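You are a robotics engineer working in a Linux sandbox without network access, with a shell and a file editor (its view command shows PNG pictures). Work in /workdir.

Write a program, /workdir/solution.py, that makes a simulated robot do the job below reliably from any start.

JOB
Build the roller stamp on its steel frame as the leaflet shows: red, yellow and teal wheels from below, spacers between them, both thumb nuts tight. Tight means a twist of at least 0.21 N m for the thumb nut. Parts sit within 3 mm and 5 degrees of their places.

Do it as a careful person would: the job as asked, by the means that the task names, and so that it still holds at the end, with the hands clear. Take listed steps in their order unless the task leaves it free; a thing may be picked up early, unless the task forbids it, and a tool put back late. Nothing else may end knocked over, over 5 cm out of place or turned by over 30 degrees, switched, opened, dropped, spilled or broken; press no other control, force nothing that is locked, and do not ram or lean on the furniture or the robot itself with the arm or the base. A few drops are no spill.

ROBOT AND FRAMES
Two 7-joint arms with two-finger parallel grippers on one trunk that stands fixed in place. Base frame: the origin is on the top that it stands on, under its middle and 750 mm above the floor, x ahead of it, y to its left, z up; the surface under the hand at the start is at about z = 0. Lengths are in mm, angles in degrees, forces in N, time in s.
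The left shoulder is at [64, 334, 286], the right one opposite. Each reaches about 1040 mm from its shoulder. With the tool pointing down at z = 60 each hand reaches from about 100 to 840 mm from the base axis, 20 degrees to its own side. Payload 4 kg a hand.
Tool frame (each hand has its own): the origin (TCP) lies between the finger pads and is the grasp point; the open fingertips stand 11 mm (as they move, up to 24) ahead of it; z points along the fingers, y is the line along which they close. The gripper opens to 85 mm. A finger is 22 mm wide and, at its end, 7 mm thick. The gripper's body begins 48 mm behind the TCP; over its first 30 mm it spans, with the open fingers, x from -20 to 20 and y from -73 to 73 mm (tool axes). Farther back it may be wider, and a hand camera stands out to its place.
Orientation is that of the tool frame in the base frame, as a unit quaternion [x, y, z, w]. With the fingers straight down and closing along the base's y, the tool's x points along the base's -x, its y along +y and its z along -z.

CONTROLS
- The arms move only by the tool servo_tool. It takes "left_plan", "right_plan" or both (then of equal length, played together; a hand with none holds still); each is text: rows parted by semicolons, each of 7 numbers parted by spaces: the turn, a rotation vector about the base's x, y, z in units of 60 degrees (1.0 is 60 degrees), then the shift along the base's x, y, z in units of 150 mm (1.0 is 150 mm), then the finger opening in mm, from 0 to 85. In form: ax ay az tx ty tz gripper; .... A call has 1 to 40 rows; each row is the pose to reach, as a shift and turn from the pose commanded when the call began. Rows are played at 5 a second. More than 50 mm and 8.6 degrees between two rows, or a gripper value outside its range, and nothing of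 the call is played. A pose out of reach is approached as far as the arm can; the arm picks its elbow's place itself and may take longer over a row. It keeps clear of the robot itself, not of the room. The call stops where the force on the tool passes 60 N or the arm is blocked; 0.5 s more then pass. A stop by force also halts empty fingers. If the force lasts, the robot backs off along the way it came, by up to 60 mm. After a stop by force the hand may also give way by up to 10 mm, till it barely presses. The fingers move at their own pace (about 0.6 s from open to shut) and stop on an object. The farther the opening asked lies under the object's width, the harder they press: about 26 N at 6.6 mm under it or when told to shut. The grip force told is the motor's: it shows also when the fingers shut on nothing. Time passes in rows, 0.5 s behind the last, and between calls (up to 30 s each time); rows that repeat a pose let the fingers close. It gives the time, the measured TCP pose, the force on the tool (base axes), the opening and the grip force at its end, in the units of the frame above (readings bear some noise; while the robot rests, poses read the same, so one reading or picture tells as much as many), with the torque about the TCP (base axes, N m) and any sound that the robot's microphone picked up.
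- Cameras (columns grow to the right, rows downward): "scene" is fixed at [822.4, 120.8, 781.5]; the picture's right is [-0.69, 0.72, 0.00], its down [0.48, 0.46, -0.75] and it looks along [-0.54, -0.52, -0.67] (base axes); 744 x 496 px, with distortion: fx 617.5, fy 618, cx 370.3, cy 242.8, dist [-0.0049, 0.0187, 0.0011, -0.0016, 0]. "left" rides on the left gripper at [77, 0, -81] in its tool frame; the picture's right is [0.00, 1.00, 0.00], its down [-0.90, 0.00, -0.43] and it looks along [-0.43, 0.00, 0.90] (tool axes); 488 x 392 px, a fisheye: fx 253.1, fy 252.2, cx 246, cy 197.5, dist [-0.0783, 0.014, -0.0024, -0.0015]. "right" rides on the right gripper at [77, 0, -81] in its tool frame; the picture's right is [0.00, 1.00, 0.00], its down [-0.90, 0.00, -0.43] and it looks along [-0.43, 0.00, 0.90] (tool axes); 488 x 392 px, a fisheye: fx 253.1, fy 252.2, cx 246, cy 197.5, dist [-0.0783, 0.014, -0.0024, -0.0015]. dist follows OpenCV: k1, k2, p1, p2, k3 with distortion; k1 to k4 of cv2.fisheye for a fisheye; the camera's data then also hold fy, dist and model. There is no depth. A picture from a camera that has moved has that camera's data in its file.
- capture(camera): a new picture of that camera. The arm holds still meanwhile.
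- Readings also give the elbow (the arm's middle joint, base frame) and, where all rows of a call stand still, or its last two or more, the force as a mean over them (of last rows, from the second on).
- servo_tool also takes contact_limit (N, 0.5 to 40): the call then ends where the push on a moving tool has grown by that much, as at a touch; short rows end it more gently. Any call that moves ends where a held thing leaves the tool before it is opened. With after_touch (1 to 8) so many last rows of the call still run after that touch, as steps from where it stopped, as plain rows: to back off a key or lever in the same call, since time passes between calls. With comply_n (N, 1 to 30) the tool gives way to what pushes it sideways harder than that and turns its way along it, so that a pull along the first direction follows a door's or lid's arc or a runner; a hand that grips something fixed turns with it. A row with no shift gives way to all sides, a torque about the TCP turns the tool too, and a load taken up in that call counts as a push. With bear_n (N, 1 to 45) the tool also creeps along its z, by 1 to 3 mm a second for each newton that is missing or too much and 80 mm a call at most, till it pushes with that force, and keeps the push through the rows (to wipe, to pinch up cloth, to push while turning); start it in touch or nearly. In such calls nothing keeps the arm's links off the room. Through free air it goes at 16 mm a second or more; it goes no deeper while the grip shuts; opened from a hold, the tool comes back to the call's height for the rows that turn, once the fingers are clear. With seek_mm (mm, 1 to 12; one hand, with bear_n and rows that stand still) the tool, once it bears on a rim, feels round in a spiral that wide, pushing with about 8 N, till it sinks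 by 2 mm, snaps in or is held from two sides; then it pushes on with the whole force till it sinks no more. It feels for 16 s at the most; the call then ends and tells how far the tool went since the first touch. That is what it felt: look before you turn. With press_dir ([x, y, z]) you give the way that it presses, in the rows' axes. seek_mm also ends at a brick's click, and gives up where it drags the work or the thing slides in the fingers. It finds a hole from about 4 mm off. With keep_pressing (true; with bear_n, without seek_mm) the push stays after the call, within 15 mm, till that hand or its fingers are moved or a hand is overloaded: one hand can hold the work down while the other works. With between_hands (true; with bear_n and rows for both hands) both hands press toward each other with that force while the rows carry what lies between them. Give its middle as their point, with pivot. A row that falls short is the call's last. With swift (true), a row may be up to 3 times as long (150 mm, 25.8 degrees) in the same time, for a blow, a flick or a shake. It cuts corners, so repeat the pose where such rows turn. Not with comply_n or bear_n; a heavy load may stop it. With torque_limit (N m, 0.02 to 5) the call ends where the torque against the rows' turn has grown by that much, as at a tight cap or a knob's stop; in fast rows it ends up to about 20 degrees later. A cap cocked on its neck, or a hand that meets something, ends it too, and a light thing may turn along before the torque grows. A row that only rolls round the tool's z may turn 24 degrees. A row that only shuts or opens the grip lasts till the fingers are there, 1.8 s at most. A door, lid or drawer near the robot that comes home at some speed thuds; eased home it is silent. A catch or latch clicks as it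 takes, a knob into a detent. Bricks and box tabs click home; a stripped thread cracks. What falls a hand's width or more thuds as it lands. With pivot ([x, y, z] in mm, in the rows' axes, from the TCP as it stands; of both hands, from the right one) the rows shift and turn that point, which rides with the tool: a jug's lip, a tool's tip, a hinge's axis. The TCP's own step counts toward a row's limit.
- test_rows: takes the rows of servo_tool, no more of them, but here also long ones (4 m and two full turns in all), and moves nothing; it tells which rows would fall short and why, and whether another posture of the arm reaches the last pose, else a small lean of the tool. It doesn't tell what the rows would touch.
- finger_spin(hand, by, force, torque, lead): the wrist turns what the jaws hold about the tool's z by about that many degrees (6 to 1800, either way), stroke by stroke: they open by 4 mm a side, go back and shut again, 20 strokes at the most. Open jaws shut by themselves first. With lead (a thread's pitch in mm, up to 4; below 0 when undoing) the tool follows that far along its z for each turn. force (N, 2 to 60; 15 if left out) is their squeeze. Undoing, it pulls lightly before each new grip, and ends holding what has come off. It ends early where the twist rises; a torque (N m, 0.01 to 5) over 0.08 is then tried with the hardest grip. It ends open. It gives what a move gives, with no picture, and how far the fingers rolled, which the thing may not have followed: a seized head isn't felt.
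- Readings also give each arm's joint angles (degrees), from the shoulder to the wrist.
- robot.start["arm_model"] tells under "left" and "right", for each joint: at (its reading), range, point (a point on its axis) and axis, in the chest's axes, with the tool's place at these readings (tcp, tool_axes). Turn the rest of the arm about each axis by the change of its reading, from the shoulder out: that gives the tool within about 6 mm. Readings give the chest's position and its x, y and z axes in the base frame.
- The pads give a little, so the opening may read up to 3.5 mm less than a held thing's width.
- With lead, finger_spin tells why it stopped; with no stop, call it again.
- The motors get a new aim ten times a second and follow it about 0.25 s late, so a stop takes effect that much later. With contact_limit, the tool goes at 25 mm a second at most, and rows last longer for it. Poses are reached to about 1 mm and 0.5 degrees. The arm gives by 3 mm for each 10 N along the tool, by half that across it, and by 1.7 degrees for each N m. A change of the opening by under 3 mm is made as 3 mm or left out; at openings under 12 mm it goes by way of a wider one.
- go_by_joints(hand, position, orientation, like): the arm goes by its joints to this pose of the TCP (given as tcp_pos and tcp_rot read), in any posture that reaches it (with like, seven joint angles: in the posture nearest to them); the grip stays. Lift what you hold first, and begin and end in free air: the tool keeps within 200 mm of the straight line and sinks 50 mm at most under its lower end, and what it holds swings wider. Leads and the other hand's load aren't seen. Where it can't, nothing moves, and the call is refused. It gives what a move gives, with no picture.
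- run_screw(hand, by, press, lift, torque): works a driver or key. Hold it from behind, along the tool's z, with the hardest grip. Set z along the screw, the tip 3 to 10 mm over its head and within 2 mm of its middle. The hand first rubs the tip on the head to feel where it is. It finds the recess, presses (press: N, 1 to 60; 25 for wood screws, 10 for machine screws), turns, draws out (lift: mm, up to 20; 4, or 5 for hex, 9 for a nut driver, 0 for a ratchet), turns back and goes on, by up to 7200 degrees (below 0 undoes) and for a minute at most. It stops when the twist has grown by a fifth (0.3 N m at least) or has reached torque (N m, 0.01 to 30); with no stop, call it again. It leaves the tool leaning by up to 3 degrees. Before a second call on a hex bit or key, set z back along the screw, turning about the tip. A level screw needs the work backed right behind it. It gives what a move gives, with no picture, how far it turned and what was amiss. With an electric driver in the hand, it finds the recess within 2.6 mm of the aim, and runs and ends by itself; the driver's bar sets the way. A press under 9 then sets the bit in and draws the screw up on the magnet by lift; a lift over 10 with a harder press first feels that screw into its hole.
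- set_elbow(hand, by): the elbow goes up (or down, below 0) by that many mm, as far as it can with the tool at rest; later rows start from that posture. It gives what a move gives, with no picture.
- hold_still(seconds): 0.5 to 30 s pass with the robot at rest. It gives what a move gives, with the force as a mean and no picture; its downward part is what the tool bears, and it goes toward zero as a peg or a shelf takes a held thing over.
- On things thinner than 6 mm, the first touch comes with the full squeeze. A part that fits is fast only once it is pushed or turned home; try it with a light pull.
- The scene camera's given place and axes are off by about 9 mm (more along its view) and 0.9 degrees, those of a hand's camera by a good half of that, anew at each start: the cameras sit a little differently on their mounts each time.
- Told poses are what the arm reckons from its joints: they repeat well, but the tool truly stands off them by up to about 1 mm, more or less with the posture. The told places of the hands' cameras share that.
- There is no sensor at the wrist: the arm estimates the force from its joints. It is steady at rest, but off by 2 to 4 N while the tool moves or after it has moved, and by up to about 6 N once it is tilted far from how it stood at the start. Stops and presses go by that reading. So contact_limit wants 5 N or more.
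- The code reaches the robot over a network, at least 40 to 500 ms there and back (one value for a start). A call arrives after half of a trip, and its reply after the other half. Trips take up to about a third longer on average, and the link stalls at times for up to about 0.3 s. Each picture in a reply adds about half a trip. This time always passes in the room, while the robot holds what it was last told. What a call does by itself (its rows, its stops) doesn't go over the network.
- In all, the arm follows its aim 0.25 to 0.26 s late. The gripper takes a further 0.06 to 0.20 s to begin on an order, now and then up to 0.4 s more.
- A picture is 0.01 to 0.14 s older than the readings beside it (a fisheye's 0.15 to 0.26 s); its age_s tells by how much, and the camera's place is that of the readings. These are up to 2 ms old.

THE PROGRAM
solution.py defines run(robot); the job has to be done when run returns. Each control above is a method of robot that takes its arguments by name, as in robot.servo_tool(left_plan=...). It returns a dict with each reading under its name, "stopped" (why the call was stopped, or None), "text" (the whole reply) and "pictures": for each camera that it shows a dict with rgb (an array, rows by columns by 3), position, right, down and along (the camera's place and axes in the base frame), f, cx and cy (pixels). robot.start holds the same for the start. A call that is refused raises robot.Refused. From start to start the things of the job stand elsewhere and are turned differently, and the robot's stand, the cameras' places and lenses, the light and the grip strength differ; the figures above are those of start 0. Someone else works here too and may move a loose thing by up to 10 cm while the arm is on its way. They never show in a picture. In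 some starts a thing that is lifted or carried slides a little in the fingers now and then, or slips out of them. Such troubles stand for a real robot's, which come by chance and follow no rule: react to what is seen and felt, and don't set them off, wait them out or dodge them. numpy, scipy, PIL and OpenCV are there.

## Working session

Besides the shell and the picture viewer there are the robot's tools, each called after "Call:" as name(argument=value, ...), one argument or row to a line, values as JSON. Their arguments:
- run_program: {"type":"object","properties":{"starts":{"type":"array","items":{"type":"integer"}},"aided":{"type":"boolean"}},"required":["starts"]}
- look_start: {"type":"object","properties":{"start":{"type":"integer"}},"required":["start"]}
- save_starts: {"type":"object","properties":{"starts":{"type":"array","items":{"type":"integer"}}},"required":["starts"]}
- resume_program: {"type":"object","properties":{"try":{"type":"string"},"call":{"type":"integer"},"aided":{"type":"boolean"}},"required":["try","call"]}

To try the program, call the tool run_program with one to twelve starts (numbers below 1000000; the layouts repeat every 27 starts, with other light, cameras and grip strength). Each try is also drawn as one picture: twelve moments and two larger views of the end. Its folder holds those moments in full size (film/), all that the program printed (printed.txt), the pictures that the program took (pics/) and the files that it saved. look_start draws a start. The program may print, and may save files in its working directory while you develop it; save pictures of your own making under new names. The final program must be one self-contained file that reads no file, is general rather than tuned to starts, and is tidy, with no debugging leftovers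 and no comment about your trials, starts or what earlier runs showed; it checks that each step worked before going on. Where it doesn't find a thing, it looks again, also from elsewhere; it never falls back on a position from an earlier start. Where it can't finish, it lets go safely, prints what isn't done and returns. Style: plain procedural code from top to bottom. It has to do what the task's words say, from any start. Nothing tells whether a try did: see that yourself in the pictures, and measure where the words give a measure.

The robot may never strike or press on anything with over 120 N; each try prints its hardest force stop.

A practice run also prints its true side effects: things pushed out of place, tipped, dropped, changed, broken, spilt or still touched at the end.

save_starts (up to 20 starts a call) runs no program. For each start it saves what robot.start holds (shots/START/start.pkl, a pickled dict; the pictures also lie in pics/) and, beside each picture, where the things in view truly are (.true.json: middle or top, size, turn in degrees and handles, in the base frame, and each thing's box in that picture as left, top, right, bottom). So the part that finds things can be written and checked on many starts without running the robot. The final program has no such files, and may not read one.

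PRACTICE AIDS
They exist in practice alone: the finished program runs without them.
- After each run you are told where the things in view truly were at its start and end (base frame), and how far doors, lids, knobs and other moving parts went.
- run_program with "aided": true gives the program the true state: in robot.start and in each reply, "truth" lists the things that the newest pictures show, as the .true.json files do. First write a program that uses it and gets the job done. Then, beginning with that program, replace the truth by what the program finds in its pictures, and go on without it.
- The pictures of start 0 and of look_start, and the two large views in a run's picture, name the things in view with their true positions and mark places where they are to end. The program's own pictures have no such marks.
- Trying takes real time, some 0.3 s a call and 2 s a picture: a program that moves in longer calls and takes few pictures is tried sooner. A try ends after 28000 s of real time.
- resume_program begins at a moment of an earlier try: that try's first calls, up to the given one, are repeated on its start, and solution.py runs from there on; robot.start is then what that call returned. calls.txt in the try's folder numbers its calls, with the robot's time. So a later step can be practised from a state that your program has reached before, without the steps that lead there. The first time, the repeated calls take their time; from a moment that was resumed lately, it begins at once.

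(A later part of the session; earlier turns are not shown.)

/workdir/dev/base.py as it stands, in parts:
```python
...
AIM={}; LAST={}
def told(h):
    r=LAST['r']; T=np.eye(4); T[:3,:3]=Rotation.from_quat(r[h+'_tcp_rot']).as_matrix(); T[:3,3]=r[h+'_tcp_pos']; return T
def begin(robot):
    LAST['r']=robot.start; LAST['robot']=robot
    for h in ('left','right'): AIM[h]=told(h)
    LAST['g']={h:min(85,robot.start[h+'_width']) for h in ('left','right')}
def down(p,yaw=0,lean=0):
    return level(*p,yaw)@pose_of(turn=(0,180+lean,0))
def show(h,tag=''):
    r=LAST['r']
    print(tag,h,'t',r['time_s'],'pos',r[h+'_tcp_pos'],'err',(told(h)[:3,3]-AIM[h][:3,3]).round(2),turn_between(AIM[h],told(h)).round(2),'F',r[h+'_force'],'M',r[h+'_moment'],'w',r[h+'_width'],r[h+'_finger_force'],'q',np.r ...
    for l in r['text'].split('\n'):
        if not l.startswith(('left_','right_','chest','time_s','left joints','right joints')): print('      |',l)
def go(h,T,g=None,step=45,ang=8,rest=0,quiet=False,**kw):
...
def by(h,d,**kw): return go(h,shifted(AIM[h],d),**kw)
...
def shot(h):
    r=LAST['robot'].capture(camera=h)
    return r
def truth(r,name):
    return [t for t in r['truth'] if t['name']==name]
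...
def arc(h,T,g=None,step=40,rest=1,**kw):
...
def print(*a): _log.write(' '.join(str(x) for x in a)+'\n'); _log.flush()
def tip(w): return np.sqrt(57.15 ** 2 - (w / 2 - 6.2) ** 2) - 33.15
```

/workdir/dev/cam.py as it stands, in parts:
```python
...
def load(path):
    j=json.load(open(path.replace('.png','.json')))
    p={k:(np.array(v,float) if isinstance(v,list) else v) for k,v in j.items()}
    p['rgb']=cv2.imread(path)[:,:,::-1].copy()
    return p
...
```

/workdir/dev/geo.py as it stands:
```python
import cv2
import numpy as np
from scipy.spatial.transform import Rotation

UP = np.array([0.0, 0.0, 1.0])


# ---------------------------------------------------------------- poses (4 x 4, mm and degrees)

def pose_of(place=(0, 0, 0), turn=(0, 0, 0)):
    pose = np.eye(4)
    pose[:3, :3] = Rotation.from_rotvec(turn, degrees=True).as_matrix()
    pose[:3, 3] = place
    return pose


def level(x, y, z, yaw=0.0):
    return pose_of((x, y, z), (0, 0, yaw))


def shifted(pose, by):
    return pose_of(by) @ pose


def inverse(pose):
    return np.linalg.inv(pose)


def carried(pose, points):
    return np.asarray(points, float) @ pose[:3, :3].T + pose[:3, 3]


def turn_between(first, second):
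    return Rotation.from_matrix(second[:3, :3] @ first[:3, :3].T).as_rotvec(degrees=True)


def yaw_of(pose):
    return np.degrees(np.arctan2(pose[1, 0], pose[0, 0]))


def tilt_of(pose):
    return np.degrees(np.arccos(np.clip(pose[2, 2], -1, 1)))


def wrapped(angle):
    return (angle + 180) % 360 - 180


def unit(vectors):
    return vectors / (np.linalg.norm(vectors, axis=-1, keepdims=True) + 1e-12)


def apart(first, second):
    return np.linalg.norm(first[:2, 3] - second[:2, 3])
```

```bash
cd /workdir; cat > solution.py <<'E'
exec(open('/workdir/dev/base.py').read())
def spin(h,**kw):
    r=LAST['r']=LAST['robot'].finger_spin(hand=h,**kw); show(h,'spin'); AIM[h]=told(h); LAST['g'][h]=r[h+'_width']
    print({k:v for k,v in r.items() if not k.startswith(('left','right','chest','text','truth'))})
    print(truth(shot(h),'thumb nut'))
    return r
def run(robot):
    robot.start=robot.hold_still(seconds=0.5)
    begin(robot)
    F=level(330.4,-345.6,0,90.2)
    A=carried(F,[-54,0,0]); P=carried(F,[-13.5,0,0]); S=carried(F,[58,0,0])
    h='right'
    grip=3
    go(h,down((339,-160,8+grip+tip(29)),180),g=50,contact_limit=8)
    by(h,(0,0,0),g=0); shot(h)
    z0=78+grip+tip(29)
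    arc(h,down((339,-160,z0+20),180))
    arc(h,down((S[0],S[1],z0+20),180),rest=2); print(truth(shot(h),'thumb nut'))
    go(h,down((S[0],S[1],z0+4),180),rest=2); print(truth(shot(h),'thumb nut'))
    r=go(h,down((S[0],S[1],z0-12),180),contact_limit=5,step=1.5); print(truth(shot(h),'thumb nut'))
    spin(h,by=360,lead=1.25,torque=0.35)
    spin(h,by=720,lead=1.25,torque=0.35)
    spin(h,by=1800,lead=1.25,torque=0.35)
    spin(h,by=1800,lead=1.25,torque=0.35)
E
```

```text
(no output)
```

Call:
resume_program(
  try="010_start9",
  call=248,
  aided=true,
)

```text
start 9: the program ran to its end; ended at 395 s after 19 calls; force stops 0; side effects: roller frame is still touched; picture: runs/011_start9/film.png
truly, at the start (base frame, mm): roller frame middle [179.0, -354.0, 39.0], turned 107.0 degrees; red pattern wheel middle [255.0, -575.0, 14.0], turned -38.0 degrees; yellow pattern wheel middle [134.0, -632.0, 14.0], turned 37.0 degrees; teal pattern wheel middle [215.0, -667.0, 14.0], turned -13.0 degrees; spacer middle [289.0, -718.0, 13.0], turned -113.0 degrees; spacer middle [313.0, -661.0, 13.0], turned -113.0 degrees; ink roller middle [340.0, -598.0, 35.0], turned -113.0 degrees; roller handle middle [261.0, -155.0, 35.0], turned -87.0 degrees; cheek plate middle [182.0, -88.0, 20.0], turned 79.0 degrees; thumb nut middle [339.0, -160.0, 15.0], turned -101.0 degrees; thumb nut middle [368.0, -94.0, 15.0], turned -19.0 degrees; leaflet middle [-68.0, -624.0, 133.0], turned 88.0 degrees; wheel board middle [235.0, -621.0, 4.0], turned 67.0 degrees; blue pattern wheel middle [174.0, -540.0, 14.0], turned -13.0 degrees; handle board middle [260.0, -103.0, 9.0], turned 79.0 degrees
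truly, at the end (base frame, mm): roller frame middle [330.0, -347.0, 39.0], turned 91.0 degrees; red pattern wheel middle [331.0, -401.0, 11.0], turned 4.0 degrees; yellow pattern wheel middle [331.0, -401.0, 32.0], turned 83.0 degrees; teal pattern wheel middle [331.0, -401.0, 52.0], turned 32.0 degrees; ink roller middle [331.0, -360.0, 31.0], turned -22.0 degrees; roller handle middle [327.0, -267.0, 32.0], turned 94.0 degrees; cheek plate middle [331.0, -347.0, 62.0], turned 91.0 degrees; thumb nut middle [339.0, -160.0, 15.0], turned -102.0 degrees; thumb nut middle [368.0, -94.0, 15.0], turned -19.0 degrees; handle board middle [260.0, -103.0, 9.0], turned 79.0 degrees; blue pattern wheel middle [174.0, -540.0, 14.0], turned -13.0 degrees; wheel board middle [235.0, -621.0, 4.0], turned 67.0 degrees; napkin middle [159.0, 188.0, 20.0], its own corners [[187.0, 268.0, 0.0], [286.0, 162.0, 0.0], [122.0, 57.0, 0.0], [19.0, 144.0, 0.0]], 36% lying open
```

```bash
cd /workdir; dev/lg runs/011_start9/log.txt 450; ls runs/011_start9/pics | tail -36 | grep png; tail -13 runs/011_start9/calls.txt
```

```text
go right t 372.0 pos [339.7, -158.7, 44.1]  F [-1.6, -0.3, 1.5] M [0.08, -0.27, -0.13] w 50.4 0.1 stopped in row 1 touch
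go right t 373.7 pos [338.9, -159.8, 45.7]  F [-1.9, -1.0, 6.7] M [0.18, -0.06, -0.09] w 0.0 26.8 
arc! right t 375.5 pos [338.9, -160.9, 92.0]  F [-2.7, 0.6, 1.8] M [-0.11, -0.31, -0.17] w 0.0 29.9 stopped in row 2 (right hand): the held thing left the tool; the commanded pose is now the measured one
arc right t 377.6 pos [330.1, -287.3, 124.8]  F [-1.5, -0.2, 2.0] M [-0.03, -0.18, 0.05] w 0.0 29.6 
[{'name': 'thumb nut', 'centre': [339.0, -160.0, 15.0], 'yaw': -102.0, 'tilt': 0, 'foot_top_z': [8.0, 22.0]}, {'name': 'thumb nut', 'centre': [368.0, -94.0, 15.0], 'yaw': -19.0, 'tilt': 0, 'foot_top_z': [8.0, 22.0]}]
go right t 379.6 pos [329.5, -287.6, 108.8]  F [-0.6, 0.2, 2.5] M [0.0, 0.06, -0.11] w 0.0 29.4 
[{'name': 'thumb nut', 'centre': [339.0, -160.0, 15.0], 'yaw': -102.0, 'tilt': 0, 'foot_top_z': [8.0, 22.0]}, {'name': 'thumb nut', 'centre': [368.0, -94.0, 15.0], 'yaw': -19.0, 'tilt': 0, 'foot_top_z': [8.0, 22.0]}]
go right t 382.4 pos [330.1, -287.3, 101.7]  F [-2.5, -1.2, 3.6] M [0.08, -0.22, -0.16] w 0.0 30.2 stopped in row 7 touch
[{'name': 'thumb nut', 'centre': [339.0, -160.0, 15.0], 'yaw': -102.0, 'tilt': 0, 'foot_top_z': [8.0, 22.0]}, {'name': 'thumb nut', 'centre': [368.0, -94.0, 15.0], 'yaw': -19.0, 'tilt': 0, 'foot_top_z': [8.0, 22.0]}]
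spin right t 385.3 pos [330.2, -287.3, 101.7]  F [-2.4, -1.0, 3.5] M [0.07, -0.22, -0.17] w 0.0 29.4 the jaws are shut, and hold nothing
      | fingers rolled: 0.0
      | strokes: 0
{'stopped': 'the jaws are shut, and hold nothing', 'time_s': 385.3, 'fingers rolled': 0.0, 'strokes': 0, 'pictures': {}}
[{'name': 'thumb nut', 'centre': [339.0, -160.0, 15.0], 'yaw': -102.0, 'tilt': 0, 'foot_top_z': [8.0, 22.0]}, {'name': 'thumb nut', 'centre': [368.0, -94.0, 15.0], 'yaw': -19.0, 'tilt': 0, 'foot_top_z': [8.0, 22.0]}]
spin right t 388.3 pos [330.2, -287.3, 101.7]  F [-2.1, -1.0, 3.5] M [0.04, -0.21, -0.16] w 0.0 29.6 the jaws are shut, and hold nothing
      | fingers rolled: 0.0
      | strokes: 0
{'stopped': 'the jaws are shut, and hold nothing', 'time_s': 388.3, 'fingers rolled': 0.0, 'strokes': 0, 'pictures': {}}
[{'name': 'thumb nut', 'centre': [339.0, -160.0, 15.0], 'yaw': -102.0, 'tilt': 0, 'foot_top_z': [8.0, 22.0]}, {'name': 'thumb nut', 'centre': [368.0, -94.0, 15.0], 'yaw': -19.0, 'tilt': 0, 'foot_top_z': [8.0, 22.0]}]
spin right t 391.2 pos [330.2, -287.3, 101.7]  F [-2.2, -0.8, 3.4] M [0.06, -0.18, -0.15] w 0.0 29.9 the jaws are shut, and hold nothing
      | fingers rolled: 0.0
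      | strokes: 0
{'stopped': 'the jaws are shut, and hold nothing', 'time_s': 391.2, 'fingers rolled': 0.0, 'strokes': 0, 'pictures': {}}
[{'name': 'thumb nut', 'centre': [339.0, -160.0, 15.0], 'yaw': -102.0, 'tilt': 0, 'foot_top_z': [8.0, 22.0]}, {'name': 'thumb nut', 'centre': [368.0, -94.0, 15.0], 'yaw': -19.0, 'tilt': 0, 'foot_top_z': [8.0, 22.0]}]
spin right t 394.1 pos [330.2, -287.3, 101.7]  F [-2.0, -1.0, 3.6] M [0.09, -0.19, -0.16] w 0.0 29.5 the jaws are shut, and hold nothing
      | fingers rolled: 0.0
      | strokes: 0
{'stopped': 'the jaws are shut, and hold nothing', 'time_s': 394.1, 'fingers rolled': 0.0, 'strokes': 0, 'pictures': {}}
[{'name': 'thumb nut', 'centre': [339.0, -160.0, 15.0], 'yaw': -102.0, 'tilt': 0, 'foot_top_z': [8.0, 22.0]}, {'name': 'thumb nut', 'centre': [368.0, -94.0, 15.0], 'yaw': -19.0, 'tilt': 0, 'foot_top_z': [8.0, 22.0]}]
294_right.png
299_right.png
302_right.png
304_right.png
306_right.png
308_right.png
310_right.png
312_right.png
315_right.png
255 377.9 s capture
256 379.6 s servo_tool
257 380.0 s capture
258 382.4 s servo_tool
259 382.8 s capture
260 385.3 s finger_spin
261 385.7 s capture
262 388.3 s finger_spin
263 388.6 s capture
264 391.2 s finger_spin
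265 391.6 s capture
266 394.1 s finger_spin
267 394.5 s capture
```

```bash
cd /workdir; sed -i 's/    go(h,down((339,-160,8+grip+tip(29)),180),g=50,contact_limit=8)/    by(h,(0,0,40)); arc(h,down((339,-160,100),90)); arc(h,down((339,-160,50),90)); go(h,down((339,-160,8+grip+tip(29)),90),g=50,contact_limit=8)/; s/,180)/,90)/g' solution.py; cat solution.py | tail -14
```

```text
    A=carried(F,[-54,0,0]); P=carried(F,[-13.5,0,0]); S=carried(F,[58,0,0])
    h='right'
    grip=3
    by(h,(0,0,40)); arc(h,down((339,-160,100),90)); arc(h,down((339,-160,50),90)); go(h,down((339,-160,8+grip+tip(29)),90),g=50,contact_limit=8)
    by(h,(0,0,0),g=0); shot(h)
    z0=78+grip+tip(29)
    arc(h,down((339,-160,z0+20),90))
    arc(h,down((S[0],S[1],z0+20),90),rest=2); print(truth(shot(h),'thumb nut'))
    go(h,down((S[0],S[1],z0+4),90),rest=2); print(truth(shot(h),'thumb nut'))
    r=go(h,down((S[0],S[1],z0-12),90),contact_limit=5,step=1.5); print(truth(shot(h),'thumb nut'))
    spin(h,by=360,lead=1.25,torque=0.35)
    spin(h,by=720,lead=1.25,torque=0.35)
    spin(h,by=1800,lead=1.25,torque=0.35)
    spin(h,by=1800,lead=1.25,torque=0.35)
```

Call:
resume_program(
  try="010_start9",
  call=248,
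  aided=true,
)

```text
start 9: the program ran to its end; ended at 610 s after 22 calls; force stops 0; side effects: none; picture: runs/012_start9/film.png
truly, at the start (base frame, mm): roller frame middle [179.0, -354.0, 39.0], turned 107.0 degrees; red pattern wheel middle [255.0, -575.0, 14.0], turned -38.0 degrees; yellow pattern wheel middle [134.0, -632.0, 14.0], turned 37.0 degrees; teal pattern wheel middle [215.0, -667.0, 14.0], turned -13.0 degrees; spacer middle [289.0, -718.0, 13.0], turned -113.0 degrees; spacer middle [313.0, -661.0, 13.0], turned -113.0 degrees; ink roller middle [340.0, -598.0, 35.0], turned -113.0 degrees; roller handle middle [261.0, -155.0, 35.0], turned -87.0 degrees; cheek plate middle [182.0, -88.0, 20.0], turned 79.0 degrees; thumb nut middle [339.0, -160.0, 15.0], turned -101.0 degrees; thumb nut middle [368.0, -94.0, 15.0], turned -19.0 degrees; leaflet middle [-68.0, -624.0, 133.0], turned 88.0 degrees; wheel board middle [235.0, -621.0, 4.0], turned 67.0 degrees; blue pattern wheel middle [174.0, -540.0, 14.0], turned -13.0 degrees; handle board middle [260.0, -103.0, 9.0], turned 79.0 degrees
truly, at the end (base frame, mm): roller frame middle [382.0, -254.0, 39.0], turned -148.0 degrees; red pattern wheel middle [428.0, -225.0, 11.0], turned 137.0 degrees; yellow pattern wheel middle [428.0, -225.0, 32.0], turned -148.0 degrees; teal pattern wheel middle [428.0, -225.0, 53.0], turned 161.0 degrees; roller handle middle [313.0, -296.0, 32.0], turned -148.0 degrees; cheek plate middle [383.0, -253.0, 62.0], turned -148.0 degrees; thumb nut middle [333.0, -284.0, 72.0], turned -37.0 degrees; thumb nut middle [395.0, -20.0, 15.0], turned -13.0 degrees; handle board middle [289.0, -39.0, 9.0], turned 84.0 degrees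; blue pattern wheel middle [174.0, -540.0, 14.0], turned -13.0 degrees; wheel board middle [235.0, -621.0, 4.0], turned 67.0 degrees; napkin middle [159.0, 188.0, 20.0], its own corners [[187.0, 268.0, 0.0], [286.0, 162.0, 0.0], [122.0, 57.0, 0.0], [19.0, 144.0, 0.0]], 36% lying open
```

```bash
cd /workdir; dev/lg runs/012_start9/log.txt 450; ls runs/012_start9/pics | tail -36 | grep png; tail -13 runs/012_start9/calls.txt
```

```text
go right t 371.2 pos [339.2, -159.8, 100.5]  F [-0.8, -0.3, 2.5] M [-0.01, 0.17, -0.03] w 50.4 0.1 
arc right t 374.7 pos [339.7, -160.0, 100.4]  F [-3.8, -0.7, 5.1] M [0.03, -0.51, -0.09] w 50.4 0.2 
arc right t 376.1 pos [339.8, -160.4, 49.9]  F [-1.0, 0.4, 3.7] M [-0.11, -0.08, -0.01] w 50.4 0.1 
go right t 377.6 pos [340.0, -160.2, 34.1]  F [-0.5, -1.2, 4.0] M [0.29, 0.05, -0.06] w 50.4 0.0 
go right t 379.1 pos [340.2, -160.1, 34.3]  F [-1.3, -1.2, 3.4] M [0.37, -0.07, -0.15] w 28.1 36.5 
arc right t 381.4 pos [339.7, -159.7, 124.3]  F [-3.2, -0.8, 1.9] M [0.05, -0.57, -0.14] w 28.1 36.9 
arc right t 383.4 pos [330.9, -287.3, 124.1]  F [-1.0, 0.1, 1.2] M [-0.08, -0.13, -0.08] w 28.1 36.5 
[{'name': 'thumb nut', 'centre': [331.0, -288.0, 105.0], 'yaw': -114.0, 'tilt': 0, 'foot_top_z': [98.0, 112.0]}, {'name': 'thumb nut', 'centre': [368.0, -94.0, 15.0], 'yaw': -19.0, 'tilt': 0, 'foot_top_z': [8.0, 22.0]}]
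go right t 385.5 pos [331.1, -287.5, 108.5]  F [-1.6, -1.4, 2.8] M [0.16, -0.13, -0.07] w 28.1 37.4 
[{'name': 'thumb nut', 'centre': [331.0, -288.0, 90.0], 'yaw': -114.0, 'tilt': 0, 'foot_top_z': [82.0, 97.0]}, {'name': 'thumb nut', 'centre': [368.0, -94.0, 15.0], 'yaw': -19.0, 'tilt': 0, 'foot_top_z': [8.0, 22.0]}]
go right t 388.7 pos [330.7, -286.9, 98.8]  F [-1.8, 1.8, 2.6] M [-0.33, -0.11, -0.17] w 28.1 37.0 stopped in row 9 touch
[{'name': 'thumb nut', 'centre': [331.0, -288.0, 80.0], 'yaw': -114.0, 'tilt': 0, 'foot_top_z': [73.0, 87.0]}, {'name': 'thumb nut', 'centre': [368.0, -94.0, 15.0], 'yaw': -19.0, 'tilt': 0, 'foot_top_z': [8.0, 22.0]}]
spin right t 422.5 pos [332.0, -286.9, 97.6]  F [-1.7, -1.4, 2.4] M [0.05, -0.14, -0.12] w 41.6 0.0 
      | fingers rolled: 360.0
      | strokes: 4
{'stopped': None, 'time_s': 422.5, 'fingers rolled': 360.0, 'strokes': 4, 'pictures': {}}
[{'name': 'thumb nut', 'centre': [332.0, -287.0, 79.0], 'yaw': -113.0, 'tilt': 0, 'foot_top_z': [72.0, 86.0]}, {'name': 'thumb nut', 'centre': [368.0, -94.0, 15.0], 'yaw': -19.0, 'tilt': 0, 'foot_top_z': [8.0, 22.0]}]
spin right t 483.1 pos [331.7, -285.4, 94.6]  F [-2.6, -1.2, 2.5] M [0.14, -0.37, -0.2] w 41.6 0.0 
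      | fingers rolled: 720.0
      | strokes: 6
{'stopped': None, 'time_s': 483.1, 'fingers rolled': 720.0, 'strokes': 6, 'pictures': {}}
[{'name': 'thumb nut', 'centre': [331.0, -285.0, 76.0], 'yaw': -113.0, 'tilt': 0, 'foot_top_z': [69.0, 83.0]}, {'name': 'thumb nut', 'centre': [368.0, -94.0, 15.0], 'yaw': -19.0, 'tilt': 0, 'foot_top_z': [8.0, 22.0]}]
spin right t 547.3 pos [332.2, -284.8, 91.4]  F [-1.6, -0.6, 3.6] M [-0.01, -0.15, -0.03] w 41.6 0.1 
      | fingers rolled: 870.0
      | strokes: 6
{'stopped': None, 'time_s': 547.3, 'fingers rolled': 870.0, 'strokes': 6, 'pictures': {}}
[{'name': 'thumb nut', 'centre': [333.0, -285.0, 73.0], 'yaw': 97.0, 'tilt': 0, 'foot_top_z': [66.0, 80.0]}, {'name': 'thumb nut', 'centre': [368.0, -94.0, 15.0], 'yaw': -19.0, 'tilt': 0, 'foot_top_z': [8.0, 22.0]}]
spin right t 609.5 pos [333.1, -284.8, 90.3]  F [-0.2, -1.5, 1.3] M [0.21, -0.02, -0.21] w 42.0 0.1 
      | fingers rolled: 406.0
      | strokes: 7
{'stopped': None, 'time_s': 609.5, 'fingers rolled': 406.0, 'strokes': 7, 'pictures': {}}
[{'name': 'thumb nut', 'centre': [333.0, -284.0, 72.0], 'yaw': -37.0, 'tilt': 0, 'foot_top_z': [65.0, 79.0]}, {'name': 'thumb nut', 'centre': [395.0, -20.0, 15.0], 'yaw': -13.0, 'tilt': 0, 'foot_top_z': [8.0, 22.0]}]
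295_right.png
302_right.png
305_right.png
307_right.png
310_right.png
313_right.png
316_right.png
319_right.png
322_right.png
258 383.8 s capture
259 385.5 s servo_tool
260 385.8 s capture
261 388.7 s servo_tool
262 389.1 s capture
263 422.5 s finger_spin
264 422.9 s capture
265 483.1 s finger_spin
266 483.5 s capture
267 547.3 s finger_spin
268 547.6 s capture
269 609.5 s finger_spin
270 609.9 s capture
```

```bash
cd /workdir; cat >> dev/base.py <<'E'
def spin(h,**kw):
    r=LAST['r']=LAST['robot'].finger_spin(hand=h,**kw); print('SPIN',kw); show(h,'spin'); AIM[h]=told(h); LAST['g'][h]=r[h+'_width']
    print('   yaw',yaw_of(told(h)).round(1),'left F',r['left_force'],r['left_tcp_pos'])
    t=shot(h).get('truth',[]); print('   ',[(x['name'][:12],x['centre'],x['yaw'],x['tilt']) for x in t if x['name'] in ('thumb nut','roller frame','roller handle','cheek plate')])
    return r
E
cat > solution.py <<'E'
exec(open('/workdir/dev/base.py').read())
def run(robot):
    robot.start=robot.hold_still(seconds=0.5)
    begin(robot)
    F=level(330.4,-345.6,0,90.2)
    A=carried(F,[-54,0,0]); P=carried(F,[-13.5,0,0]); S=carried(F,[58,0,0])
    h='right'
    grip=3
    spin(h,by=360,lead=1.25)
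    by(h,(0,0,40),g=50); arc(h,down((368,-94,130),90)); arc(h,down((368,-94,50),90)); go(h,down((368,-94,8+grip+tip(29)),90),g=50,contact_limit=8)
    by(h,(0,0,0),g=0); shot(h)
    z0=78+grip+tip(29)
    arc(h,down((368,-94,z0+30),90))
    arc(h,down((A[0]+.5,A[1]+.5,z0+30),90),rest=2); print(truth(shot(h),'thumb nut'))
    go(h,down((A[0]+.5,A[1]+.5,z0+4),90),rest=2); print(truth(shot(h),'thumb nut'))
    r=go(h,down((A[0]+.5,A[1]+.5,z0-12),90),contact_limit=5,step=1.5); print(truth(shot(h),'thumb nut'))
    spin(h,by=360,lead=1.25)
    h='left'
    G=carried(F,[130,0,32.5])
    T=down(G,90,65)@pose_of((0,0,-13))
    arc(h,shifted(T,(0,30,100)),g=55); shot(h)
    go(h,T@pose_of((0,0,-45)),contact_limit=8); shot(h)
    go(h,T,contact_limit=8); shot(h)
    by(h,(0,0,0),g=0); shot(h); shot('scene')
    h='right'
    for k in range(4):
        r=spin(h,by=1800,lead=1.25,torque=0.35)
        if r['stopped']: break
E
```

```text
(no output)
```

Call:
resume_program(
  try="012_start9",
  call=262,
  aided=true,
)

```text
start 9: the program ran to its end; ended at 656 s after 33 calls; force stops 0; side effects: roller handle is still touched; picture: runs/013_start9/film.png
truly, at the start (base frame, mm): roller frame middle [179.0, -354.0, 39.0], turned 107.0 degrees; red pattern wheel middle [255.0, -575.0, 14.0], turned -38.0 degrees; yellow pattern wheel middle [134.0, -632.0, 14.0], turned 37.0 degrees; teal pattern wheel middle [215.0, -667.0, 14.0], turned -13.0 degrees; spacer middle [289.0, -718.0, 13.0], turned -113.0 degrees; spacer middle [313.0, -661.0, 13.0], turned -113.0 degrees; ink roller middle [340.0, -598.0, 35.0], turned -113.0 degrees; roller handle middle [261.0, -155.0, 35.0], turned -87.0 degrees; cheek plate middle [182.0, -88.0, 20.0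], turned 79.0 degrees; thumb nut middle [339.0, -160.0, 15.0], turned -101.0 degrees; thumb nut middle [368.0, -94.0, 15.0], turned -19.0 degrees; leaflet middle [-68.0, -624.0, 133.0], turned 88.0 degrees; wheel board middle [235.0, -621.0, 4.0], turned 67.0 degrees; blue pattern wheel middle [174.0, -540.0, 14.0], turned -13.0 degrees; handle board middle [260.0, -103.0, 9.0], turned 79.0 degrees
truly, at the end (base frame, mm): roller frame middle [330.0, -344.0, 39.0], turned 88.0 degrees; red pattern wheel middle [327.0, -398.0, 11.0], turned 0.0 degrees; yellow pattern wheel middle [328.0, -398.0, 32.0], turned 79.0 degrees; teal pattern wheel middle [328.0, -398.0, 53.0], turned 28.0 degrees; ink roller middle [329.0, -357.0, 32.0], turned -25.0 degrees; roller handle middle [331.0, -264.0, 32.0], turned 91.0 degrees; cheek plate middle [330.0, -345.0, 62.0], turned 87.0 degrees; thumb nut middle [332.0, -286.0, 79.0], turned -113.0 degrees; thumb nut middle [327.0, -398.0, 72.0], turned 174.0 degrees; handle board middle [260.0, -103.0, 9.0], turned 79.0 degrees; blue pattern wheel middle [174.0, -540.0, 14.0], turned -13.0 degrees; wheel board middle [235.0, -621.0, 4.0], turned 67.0 degrees; napkin middle [159.0, 188.0, 20.0], its own corners [[187.0, 268.0, 0.0], [286.0, 162.0, 0.0], [122.0, 57.0, 0.0], [19.0, 144.0, 0.0]], 36% lying open; leaflet middle [-68.0, -624.0, 133.0], turned 88.0 degrees
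```

```bash
cd /workdir; dev/lg runs/013_start9/log.txt 450; ls runs/013_start9/pics | tail -46 | grep png; tail -13 runs/013_start9/calls.txt
```

```text
SPIN {'by': 360, 'lead': 1.25}
spin right t 423.9 pos [332.3, -285.9, 97.7]  F [-1.7, 0.8, 3.8] M [-0.29, -0.25, -0.22] w 41.6 0.0 
      | fingers rolled: 360.0
      | strokes: 4
   yaw -89.8 left F [0.3, -2.8, -0.9] [450.4, 0.9, 200.1]
    [('roller frame', [331.0, -345.0, 39.0], 88.0, 0), ('roller handl', [335.0, -263.0, 32.0], 88.0, 0), ('cheek plate', [331.0, -345.0, 62.0], 88.0, 1), ('thumb nut', [333.0, -287.0, 79.0], -113.0, 0), ('thumb nut', [368.0, -94.0, 15.0], -19.0, 0)]
go right t 426.1 pos [332.1, -285.6, 137.3]  F [-0.9, 0.1, 3.5] M [-0.04, -0.07, -0.16] w 49.6 0.1 
arc right t 428.5 pos [367.4, -93.8, 129.6]  F [-2.6, -0.3, 3.8] M [-0.08, -0.37, -0.12] w 49.6 0.1 
arc right t 430.4 pos [367.9, -94.2, 49.7]  F [-1.6, 0.3, 3.5] M [-0.06, -0.13, -0.07] w 49.6 0.1 
go right t 431.9 pos [367.6, -94.0, 33.9]  F [-2.0, 0.3, 4.0] M [-0.15, -0.34, -0.21] w 49.6 0.0 
go right t 433.8 pos [367.6, -93.9, 34.0]  F [-1.1, 0.1, 3.6] M [-0.06, -0.09, 0.01] w 27.6 36.9 
arc right t 436.1 pos [367.5, -94.5, 134.5]  F [-3.2, -1.5, 3.0] M [0.2, -0.39, -0.17] w 27.6 36.5 
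arc right t 439.4 pos [330.6, -399.8, 134.0]  F [-2.7, -1.7, 1.3] M [0.29, -0.35, -0.11] w 27.6 36.4 
[{'name': 'thumb nut', 'centre': [333.0, -287.0, 79.0], 'yaw': -113.0, 'tilt': 0, 'foot_top_z': [72.0, 86.0]}, {'name': 'thumb nut', 'centre': [331.0, -399.0, 115.0], 'yaw': -23.0, 'tilt': 0, 'foot_top_z': [108.0, 122.0]}]
go right t 441.4 pos [330.9, -398.8, 108.5]  F [-1.9, -1.3, 2.6] M [0.11, -0.2, -0.24] w 27.6 37.0 
[{'name': 'thumb nut', 'centre': [333.0, -287.0, 79.0], 'yaw': -113.0, 'tilt': 0, 'foot_top_z': [72.0, 86.0]}, {'name': 'thumb nut', 'centre': [331.0, -399.0, 89.0], 'yaw': -23.0, 'tilt': 0, 'foot_top_z': [82.0, 96.0]}]
go right t 443.9 pos [330.7, -398.9, 103.8]  F [-0.4, -0.3, 4.3] M [0.06, 0.08, -0.09] w 27.6 36.3 stopped in row 5 touch
[{'name': 'thumb nut', 'centre': [333.0, -287.0, 79.0], 'yaw': -113.0, 'tilt': 0, 'foot_top_z': [72.0, 86.0]}, {'name': 'thumb nut', 'centre': [330.0, -399.0, 85.0], 'yaw': -23.0, 'tilt': 0, 'foot_top_z': [77.0, 92.0]}]
SPIN {'by': 360, 'lead': 1.25}
spin right t 476.6 pos [330.6, -398.8, 102.8]  F [-0.6, -0.4, 3.6] M [0.12, -0.07, -0.11] w 42.0 0.1 
      | fingers rolled: 360.0
      | strokes: 4
   yaw -89.7 left F [-0.2, -2.6, -1.5] [450.4, 0.8, 200.1]
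    [('roller frame', [332.0, -345.0, 39.0], 88.0, 0), ('roller handl', [335.0, -264.0, 32.0], 88.0, 0), ('cheek plate', [332.0, -345.0, 62.0], 88.0, 1), ('thumb nut', [334.0, -287.0, 79.0], -112.0, 0), ('thumb nut', [330.0, -399.0, 79.0], -23.0, 0)]
arc left t 480.4 pos [330.2, -173.8, 139.0]  F [2.3, -0.3, -2.3] M [-0.52, 0.2, -0.59] w 54.8 0.1 
go left t 485.1 pos [329.6, -162.9, 57.1]  F [0.7, -0.3, -1.4] M [-0.2, -0.06, -0.08] w 54.8 0.1 
go left t 488.4 pos [329.7, -204.2, 37.9]  F [1.8, 0.5, -0.6] M [-0.31, 0.37, -0.37] w 54.8 0.1 
go left t 490.9 pos [329.7, -204.0, 38.2]  F [2.1, 0.7, -0.5] M [-0.34, 0.34, -0.34] w 26.8 36.6 
SPIN {'by': 1800, 'lead': 1.25, 'torque': 0.35}
spin right t 555.3 pos [329.2, -398.1, 99.8]  F [-2.1, -0.6, 2.2] M [0.04, -0.19, -0.21] w 42.0 0.1 
      | fingers rolled: 890.0
      | strokes: 6
   yaw 99.7 left F [1.1, 1.1, -1.3] [329.8, -204.0, 38.2]
    [('roller frame', [331.0, -344.0, 39.0], 88.0, 0), ('roller handl', [332.0, -264.0, 32.0], 91.0, 0), ('cheek plate', [332.0, -345.0, 62.0], 88.0, 1), ('thumb nut', [333.0, -286.0, 79.0], -112.0, 0), ('thumb nut', [330.0, -398.0, 76.0], 167.0, 0)]
SPIN {'by': 1800, 'lead': 1.25, 'torque': 0.35}
spin right t 627.9 pos [328.9, -398.0, 96.8]  F [-0.1, -0.9, 3.5] M [0.0, 0.1, -0.19] w 42.0 0.0 
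      | fingers rolled: 900.0
      | strokes: 6
   yaw 99.4 left F [1.0, 1.2, -1.3] [329.7, -204.0, 38.2]
    [('roller frame', [331.0, -344.0, 39.0], 88.0, 0), ('roller handl', [331.0, -264.0, 32.0], 91.0, 0), ('cheek plate', [331.0, -345.0, 62.0], 88.0, 1), ('thumb nut', [333.0, -286.0, 79.0], -112.0, 0), ('thumb nut', [329.0, -398.0, 73.0], -13.0, 0)]
SPIN {'by': 1800, 'lead': 1.25, 'torque': 0.35}
spin right t 655.4 pos [327.5, -398.2, 96.3]  F [-3.5, -1.4, 3.9] M [0.14, -0.43, -0.1] w 42.0 0.2 the twist at the wrist rose to the torque asked for
      | fingers rolled: 150.0
      | strokes: 3
   yaw 150.7 left F [0.9, -0.1, -0.3] [329.7, -203.8, 38.2]
    [('roller frame', [330.0, -344.0, 39.0], 88.0, 0), ('roller handl', [331.0, -264.0, 32.0], 91.0, 0), ('cheek plate', [330.0, -345.0, 62.0], 87.0, 1), ('thumb nut', [332.0, -286.0, 79.0], -113.0, 0), ('thumb nut', [327.0, -398.0, 72.0], 174.0, 0)]
311_right.png
315_right.png
321_right.png
324_right.png
326_right.png
328_right.png
331_right.png
333_left.png
335_left.png
337_left.png
339_left.png
340_scene.png
343_right.png
346_right.png
348_right.png
283 485.1 s servo_tool
284 485.5 s capture
285 488.4 s servo_tool
286 488.7 s capture
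287 490.9 s servo_tool
288 491.3 s capture
289 491.8 s capture
290 555.3 s finger_spin
291 555.6 s capture
292 627.9 s finger_spin
293 628.2 s capture
294 655.4 s finger_spin
295 655.7 s capture
```

```bash
cd /workdir; cat > solution.py <<'E'
exec(open('/workdir/dev/base.py').read())
def run(robot):
    robot.start=robot.hold_still(seconds=0.5)
    begin(robot)
    h='right'
    by(h,(0,0,40),g=44)
    arc(h,down((332,-286,135),90),rest=2); shot(h)
    go(h,down((332,-286,72+3+tip(29)),90),contact_limit=8)
    for k in range(4):
        r=spin(h,by=1800,lead=1.25,torque=0.35)
        if r['stopped']: break
    shot('scene'); shot('left')
    r=spin(h,by=180,lead=1.25,torque=0.35)
    by(h,(0,0,40),g=44)
    arc(h,down((327.5,-398,135),90),rest=2); shot(h)
    go(h,down((327.5,-398,65+3+tip(29)),90),contact_limit=8)
    for t in (0.25,0.35,0.45,0.6,0.8,1.0,1.5):
        r=spin(h,by=180,lead=1.25,torque=t)
E
```

```text
(no output)
```

Call:
resume_program(
  try="013_start9",
  call=295,
  aided=true,
)

```text
start 9: the program ran to its end; ended at 696 s after 29 calls; force stops 0; side effects: roller handle is still touched; picture: runs/014_start9/film.png
truly, at the start (base frame, mm): roller frame middle [179.0, -354.0, 39.0], turned 107.0 degrees; red pattern wheel middle [255.0, -575.0, 14.0], turned -38.0 degrees; yellow pattern wheel middle [134.0, -632.0, 14.0], turned 37.0 degrees; teal pattern wheel middle [215.0, -667.0, 14.0], turned -13.0 degrees; spacer middle [289.0, -718.0, 13.0], turned -113.0 degrees; spacer middle [313.0, -661.0, 13.0], turned -113.0 degrees; ink roller middle [340.0, -598.0, 35.0], turned -113.0 degrees; roller handle middle [261.0, -155.0, 35.0], turned -87.0 degrees; cheek plate middle [182.0, -88.0, 20.0],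 turned 79.0 degrees; thumb nut middle [339.0, -160.0, 15.0], turned -101.0 degrees; thumb nut middle [368.0, -94.0, 15.0], turned -19.0 degrees; leaflet middle [-68.0, -624.0, 133.0], turned 88.0 degrees; wheel board middle [235.0, -621.0, 4.0], turned 67.0 degrees; blue pattern wheel middle [174.0, -540.0, 14.0], turned -13.0 degrees; handle board middle [260.0, -103.0, 9.0], turned 79.0 degrees
truly, at the end (base frame, mm): roller frame middle [330.0, -344.0, 39.0], turned 88.0 degrees; red pattern wheel middle [327.0, -398.0, 11.0], turned 0.0 degrees; teal pattern wheel middle [328.0, -398.0, 53.0], turned 28.0 degrees; roller handle middle [331.0, -264.0, 32.0], turned 90.0 degrees; cheek plate middle [330.0, -345.0, 62.0], turned 88.0 degrees; thumb nut middle [332.0, -286.0, 79.0], turned -113.0 degrees; thumb nut middle [327.0, -398.0, 72.0], turned 174.0 degrees; handle board middle [260.0, -103.0, 9.0], turned 79.0 degrees; blue pattern wheel middle [174.0, -540.0, 14.0], turned -13.0 degrees; wheel board middle [235.0, -621.0, 4.0], turned 67.0 degrees; napkin middle [159.0, 188.0, 20.0], its own corners [[187.0, 268.0, 0.0], [286.0, 162.0, 0.0], [122.0, 57.0, 0.0], [19.0, 144.0, 0.0]], 36% lying open
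```

```bash
cd /workdir; dev/lg runs/014_start9/log.txt 450; ls runs/014_start9/pics | tail -56 | grep png; tail -3 runs/014_start9/calls.txt
```

```text
go right t 658.4 pos [328.2, -398.4, 136.1]  F [-0.5, 0.1, 3.3] M [-0.11, -0.07, -0.11] w 45.2 0.1 
arc! right t 661.6 pos [333.1, -365.8, 135.1]  F [-2.6, -1.6, 1.9] M [0.02, -0.14, -0.11] w 44.8 0.2 
      | right hand out of reach, approached as far as the arm can: row 11 (row 11: joint 6, 7 at its end ; short by 5.0 mm and 8.0 degrees)
go right t 663.2 pos [332.1, -365.8, 135.5]  F [-3.1, -1.6, 1.1] M [0.03, -0.26, -0.15] w 45.2 0.1 
      | right hand out of reach, approached as far as the arm can: row 1 (row 1: joint 6, 7 at its end ; short by 4.0 mm and 7.0 degrees)
SPIN {'by': 1800, 'lead': 1.25, 'torque': 0.35}
spin right t 665.9 pos [332.2, -365.8, 135.5]  F [-2.9, -1.7, 1.0] M [0.05, -0.23, -0.14] w 0.0 29.3 the jaws are shut, and hold nothing
      | fingers rolled: 0.0
      | strokes: 0
   yaw 78.2 left F [0.7, -0.7, 0.2] [330.0, -203.7, 38.2]
    [('roller frame', [330.0, -344.0, 39.0], 88.0, 0), ('roller handl', [331.0, -264.0, 32.0], 91.0, 0), ('cheek plate', [330.0, -345.0, 62.0], 87.0, 1), ('thumb nut', [332.0, -286.0, 79.0], -113.0, 0), ('thumb nut', [327.0, -398.0, 72.0], 174.0, 0)]
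SPIN {'by': 180, 'lead': 1.25, 'torque': 0.35}
spin right t 670.0 pos [332.2, -365.8, 135.5]  F [-2.8, -1.4, 0.7] M [0.0, -0.24, -0.15] w 0.0 29.9 the jaws are shut, and hold nothing
      | fingers rolled: 0.0
      | strokes: 0
   yaw 78.2 left F [0.4, -0.7, -0.1] [330.0, -203.7, 38.2]
    [('roller frame', [330.0, -344.0, 39.0], 88.0, 0), ('roller handl', [331.0, -264.0, 32.0], 91.0, 0), ('cheek plate', [330.0, -345.0, 62.0], 87.0, 1), ('thumb nut', [332.0, -286.0, 79.0], -113.0, 0), ('thumb nut', [327.0, -398.0, 72.0], 174.0, 0)]
go right t 672.3 pos [330.2, -367.0, 175.3]  F [-0.4, -0.6, 1.9] M [-0.19, -0.12, -0.11] w 43.6 0.1 
arc! right t 673.4 pos [330.2, -367.0, 175.3]  F [-0.4, -0.6, 1.9] M [-0.18, -0.13, -0.13] w 43.6 0.0 
      | right hand out of reach, approached as far as the arm can: row 1 (row 1: joint 6, 7 at its end ; short by 2.0 mm and 8.0 degrees)
go right t 675.0 pos [329.3, -368.4, 175.4]  F [0.4, 0.3, 1.1] M [-0.35, 0.09, -0.02] w 43.6 0.1 
      | right hand out of reach, approached as far as the arm can: row 1 (row 1: joint 6, 7 at its end ; short by 4.0 mm and 7.0 degrees)
SPIN {'by': 180, 'lead': 1.25, 'torque': 0.25}
spin right t 677.7 pos [329.3, -368.4, 175.4]  F [0.2, 0.5, 1.2] M [-0.4, 0.07, -0.01] w 0.0 28.0 the jaws are shut, and hold nothing
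      | fingers rolled: 0.0
      | strokes: 0
   yaw 77.8 left F [0.3, -1.0, 0.0] [330.0, -203.7, 38.2]
    [('roller frame', [330.0, -344.0, 39.0], 88.0, 0), ('roller handl', [331.0, -264.0, 32.0], 91.0, 0), ('cheek plate', [330.0, -345.0, 62.0], 87.0, 1), ('thumb nut', [332.0, -286.0, 79.0], -113.0, 0), ('thumb nut', [327.0, -398.0, 72.0], 174.0, 0)]
SPIN {'by': 180, 'lead': 1.25, 'torque': 0.35}
spin right t 680.6 pos [329.3, -368.4, 175.4]  F [0.1, 0.6, 1.2] M [-0.4, 0.03, -0.03] w 0.0 27.7 the jaws are shut, and hold nothing
      | fingers rolled: 0.0
      | strokes: 0
   yaw 77.8 left F [0.5, -0.9, -0.2] [330.0, -203.7, 38.2]
    [('roller frame', [330.0, -344.0, 39.0], 88.0, 0), ('roller handl', [331.0, -264.0, 32.0], 90.0, 0), ('cheek plate', [330.0, -345.0, 62.0], 87.0, 1), ('thumb nut', [332.0, -286.0, 79.0], -113.0, 0), ('thumb nut', [327.0, -398.0, 72.0], 174.0, 0)]
SPIN {'by': 180, 'lead': 1.25, 'torque': 0.45}
spin right t 683.6 pos [329.3, -368.4, 175.4]  F [0.2, 0.2, 1.2] M [-0.33, 0.05, -0.04] w 0.0 27.6 the jaws are shut, and hold nothing
      | fingers rolled: 0.0
      | strokes: 0
   yaw 77.8 left F [0.5, -1.0, 0.0] [330.0, -203.7, 38.2]
    [('roller frame', [330.0, -344.0, 39.0], 88.0, 0), ('roller handl', [331.0, -264.0, 32.0], 90.0, 0), ('cheek plate', [330.0, -345.0, 62.0], 87.0, 1), ('thumb nut', [332.0, -286.0, 79.0], -113.0, 0), ('thumb nut', [327.0, -398.0, 72.0], 174.0, 0)]
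SPIN {'by': 180, 'lead': 1.25, 'torque': 0.6}
spin right t 686.5 pos [329.3, -368.4, 175.4]  F [0.4, 0.5, 1.1] M [-0.39, 0.1, -0.03] w 0.0 27.6 the jaws are shut, and hold nothing
      | fingers rolled: 0.0
      | strokes: 0
   yaw 77.8 left F [0.4, -0.9, 0.2] [330.0, -203.8, 38.2]
    [('roller frame', [330.0, -344.0, 39.0], 88.0, 0), ('roller handl', [331.0, -264.0, 32.0], 90.0, 0), ('cheek plate', [330.0, -345.0, 62.0], 87.0, 1), ('thumb nut', [332.0, -286.0, 79.0], -113.0, 0), ('thumb nut', [327.0, -398.0, 72.0], 174.0, 0)]
SPIN {'by': 180, 'lead': 1.25, 'torque': 0.8}
spin right t 689.5 pos [329.3, -368.4, 175.4]  F [0.4, 0.6, 1.1] M [-0.38, 0.06, -0.01] w 0.0 27.7 the jaws are shut, and hold nothing
      | fingers rolled: 0.0
      | strokes: 0
   yaw 77.8 left F [0.6, -0.8, -0.2] [330.0, -203.8, 38.2]
    [('roller frame', [330.0, -344.0, 39.0], 88.0, 0), ('roller handl', [331.0, -264.0, 32.0], 90.0, 0), ('cheek plate', [330.0, -345.0, 62.0], 87.0, 1), ('thumb nut', [332.0, -286.0, 79.0], -113.0, 0), ('thumb nut', [327.0, -398.0, 72.0], 174.0, 0)]
SPIN {'by': 180, 'lead': 1.25, 'torque': 1.0}
spin right t 692.4 pos [329.3, -368.4, 175.4]  F [0.2, 0.3, 1.1] M [-0.36, 0.05, -0.02] w 0.0 27.4 the jaws are shut, and hold nothing
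      | fingers rolled: 0.0
      | strokes: 0
   yaw 77.8 left F [0.5, -0.9, -0.1] [330.0, -203.8, 38.2]
    [('roller frame', [330.0, -344.0, 39.0], 88.0, 0), ('roller handl', [331.0, -264.0, 32.0], 90.0, 0), ('cheek plate', [330.0, -345.0, 62.0], 88.0, 1), ('thumb nut', [332.0, -286.0, 79.0], -113.0, 0), ('thumb nut', [327.0, -398.0, 72.0], 174.0, 0)]
SPIN {'by': 180, 'lead': 1.25, 'torque': 1.5}
spin right t 695.3 pos [329.3, -368.4, 175.4]  F [0.4, 0.5, 1.2] M [-0.4, 0.08, -0.03] w 0.0 27.8 the jaws are shut, and hold nothing
      | fingers rolled: 0.0
      | strokes: 0
   yaw 77.8 left F [0.6, -1.0, 0.1] [330.0, -203.8, 38.2]
    [('roller frame', [330.0, -344.0, 39.0], 88.0, 0), ('roller handl', [331.0, -264.0, 32.0], 90.0, 0), ('cheek plate', [330.0, -345.0, 62.0], 88.0, 1), ('thumb nut', [332.0, -286.0, 79.0], -113.0, 0), ('thumb nut', [327.0, -398.0, 72.0], 174.0, 0)]
350_right.png
355_right.png
358_right.png
359_scene.png
360_left.png
362_right.png
365_right.png
368_right.png
370_right.png
372_right.png
374_right.png
376_right.png
378_right.png
380_right.png
322 692.8 s capture
323 695.3 s finger_spin
324 695.7 s capture
```

```bash
cd /workdir; grep -h "^spin\|^arc\|^go" runs/012_start9/log.txt runs/013_start9/log.txt runs/014_start9/log.txt | sed -e 's/err.*q \[/q [/' | cut -c1-130 | head -60; python3 -c "
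import pickle
S=pickle.load(open('shots/9/start.pkl','rb')); print(S['arm_model'])"
```

```text
go right t 371.2 pos [339.2, -159.8, 100.5] q [24, 23, -9, 125, 7, 32, -38] None
arc right t 374.7 pos [339.7, -160.0, 100.4] q [43, 22, 16, 126, -12, 33, -108] None
arc right t 376.1 pos [339.8, -160.4, 49.9] q [39, 30, 11, 128, -15, 23, -105] None
go right t 377.6 pos [340.0, -160.2, 34.1] q [38, 32, 10, 129, -17, 20, -104] None
go right t 379.1 pos [340.2, -160.1, 34.3] q [39, 32, 11, 129, -16, 20, -104] None
arc right t 381.4 pos [339.7, -159.7, 124.3] q [46, 19, 18, 124, -10, 38, -110] None
arc right t 383.4 pos [330.9, -287.3, 124.1] q [27, 14, 22, 133, -9, 34, -88] None
go right t 385.5 pos [331.1, -287.5, 108.5] q [26, 16, 21, 134, -11, 31, -86] None
go right t 388.7 pos [330.7, -286.9, 98.8] q [25, 18, 20, 135, -12, 29, -85] stopped in row 9 (right hand): the force on the tool 
spin right t 422.5 pos [332.0, -286.9, 97.6] q [47, 23, 50, 136, -34, 34, -60] None
spin right t 483.1 pos [331.7, -285.4, 94.6] q [46, 24, 50, 136, -35, 34, -60] None
spin right t 547.3 pos [332.2, -284.8, 91.4] q [65, 50, 90, 137, -60, 63, -175] None
spin right t 609.5 pos [333.1, -284.8, 90.3] q [42, 22, 43, 137, -33, 30, -78] None
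spin right t 423.9 pos [332.3, -285.9, 97.7] q [48, 23, 51, 135, -33, 34, -61] None
go right t 426.1 pos [332.1, -285.6, 137.3] q [57, 17, 59, 132, -23, 41, -71] None
arc right t 428.5 pos [367.4, -93.8, 129.6] q [74, 32, 52, 114, -32, 51, -94] None
arc right t 430.4 pos [367.9, -94.2, 49.7] q [61, 37, 34, 118, -36, 36, -92] None
go right t 431.9 pos [367.6, -94.0, 33.9] q [58, 39, 30, 118, -36, 33, -92] None
go right t 433.8 pos [367.6, -93.9, 34.0] q [58, 39, 30, 118, -36, 33, -92] None
arc right t 436.1 pos [367.5, -94.5, 134.5] q [66, 27, 40, 114, -24, 48, -102] None
arc right t 439.4 pos [330.6, -399.8, 134.0] q [23, 15, 46, 132, -18, 39, -54] None
go right t 441.4 pos [330.9, -398.8, 108.5] q [19, 19, 42, 134, -24, 34, -48] None
go right t 443.9 pos [330.7, -398.9, 103.8] q [18, 20, 41, 134, -25, 33, -47] stopped in row 5 (right hand): the force on the tool
spin right t 476.6 pos [330.6, -398.8, 102.8] q [16, 20, 38, 134, -24, 32, -48] None
arc left t 480.4 pos [330.2, -173.8, 139.0] q [-5, 82, -76, 124, -24, -28, 105] None
go left t 485.1 pos [329.6, -162.9, 57.1] q [-7, 96, -71, 123, -14, -30, 110] None
go left t 488.4 pos [329.7, -204.2, 37.9] q [-1, 98, -71, 117, -13, -30, 109] None
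go left t 490.9 pos [329.7, -204.0, 38.2] q [-1, 98, -71, 117, -13, -30, 109] None
spin right t 555.3 pos [329.2, -398.1, 99.8] q [42, 46, 90, 136, -58, 60, -175] None
spin right t 627.9 pos [328.9, -398.0, 96.8] q [42, 47, 90, 136, -58, 60, -175] None
spin right t 655.4 pos [327.5, -398.2, 96.3] q [40, 36, 78, 137, -52, 47, -134] the twist at the wrist rose to the torque asked fo
go right t 658.4 pos [328.2, -398.4, 136.1] q [48, 32, 87, 133, -42, 52, -142] None
arc! right t 661.6 pos [333.1, -365.8, 135.1] q [36, 87, 133, 132, -56, 117, -176] None
go right t 663.2 pos [332.1, -365.8, 135.5] q [36, 87, 133, 133, -55, 117, -176] None
spin right t 665.9 pos [332.2, -365.8, 135.5] q [36, 87, 133, 133, -55, 117, -176] the jaws are shut, and hold nothing
spin right t 670.0 pos [332.2, -365.8, 135.5] q [36, 87, 133, 133, -55, 117, -176] the jaws are shut, and hold nothing
go right t 672.3 pos [330.2, -367.0, 175.3] q [37, 81, 136, 129, -50, 117, -176] None
arc! right t 673.4 pos [330.2, -367.0, 175.3] q [37, 81, 136, 129, -50, 117, -176] None
go right t 675.0 pos [329.3, -368.4, 175.4] q [36, 81, 136, 129, -50, 117, -176] None
spin right t 677.7 pos [329.3, -368.4, 175.4] q [36, 81, 136, 129, -50, 117, -176] the jaws are shut, and hold nothing
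spin right t 680.6 pos [329.3, -368.4, 175.4] q [36, 81, 136, 129, -50, 117, -176] the jaws are shut, and hold nothing
spin right t 683.6 pos [329.3, -368.4, 175.4] q [36, 81, 136, 129, -50, 117, -176] the jaws are shut, and hold nothing
spin right t 686.5 pos [329.3, -368.4, 175.4] q [36, 81, 136, 129, -50, 117, -176] the jaws are shut, and hold nothing
spin right t 689.5 pos [329.3, -368.4, 175.4] q [36, 81, 136, 129, -50, 117, -176] the jaws are shut, and hold nothing
spin right t 692.4 pos [329.3, -368.4, 175.4] q [36, 81, 136, 129, -50, 117, -176] the jaws are shut, and hold nothing
spin right t 695.3 pos [329.3, -368.4, 175.4] q [36, 81, 136, 129, -50, 117, -176] the jaws are shut, and hold nothing
{'left': {'at': [40.98, 30.8, 0.37, 54.54, -0.22, 94.72, 139.36], 'range': [[-175.0, 175.0], [-126.0, 126.0], [-175.0, 175.0], [2.0, 145.0], [-175.0, 175.0], [-117.0, 117.0], [-175.0, 175.0]], 'point': [[60.0, 330.0, -128.3], [63.5, 334.1, 0.0], [149.0, 268.2, 180.7], [226.2, 192.7, 361.4], [379.6, 52.5, 378.4], [459.5, -16.5, 387.0], [459.2, -16.6, 219.5]], 'axis': [[0.0, 0.0, -1.0], [0.6558, 0.7549, 0.0], [0.3866, -0.3358, 0.859], [0.6516, 0.7585, 0.0033], [0.7558, -0.6497, 0.0813], [0.6519, 0.7583, -0.0005], [-0.0011, 0.0003, -1.0]], 'slides': [False, False, False, False, False, False, False], 'tcp': [459.1, -16.5, 77.5], 'tool_axes': [[-1.0, 0.0008, 0.0011], [0.0008, 1.0, 0.0003], [-0.0011, 0.0003, -1.0]]}, 'right': {'at': [-66.23, 25.33, 36.16, 78.17, -14.8, 81.2, -78.0], 'range': [[-175.0, 175.0], [-126.0, 126.0], [-175.0, 175.0], [2.0, 145.0], [-175.0, 175.0], [-117.0, 117.0], [-175.0, 175.0]], 'point': [[60.0, -330.0, -128.3], [55.1, -332.2, 0.0], [85.5, -417.1, 190.2], [127.9, -500.5, 378.7], [91.2, -703.0, 345.3], [69.6, -805.5, 329.1], [69.8, -805.6, 161.6]],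 'axis': [[0.0, 0.0, 1.0], [0.9152, 0.4031, 0.0], [-0.1724, 0.3915, -0.9039], [0.9539, -0.1626, -0.2524], [0.2052, 0.9667, 0.1528], [0.9782, -0.2077, 0.0001], [0.0, 0.0003, 1.0]], 'slides': [False, False, False, False, False, False, False], 'tcp': [69.8, -805.6, 19.6], 'tool_axes': [[-1.0, -0.0003, 0.0], [-0.0003, 1.0, -0.0003], [0.0, -0.0003, -1.0]]}}
```

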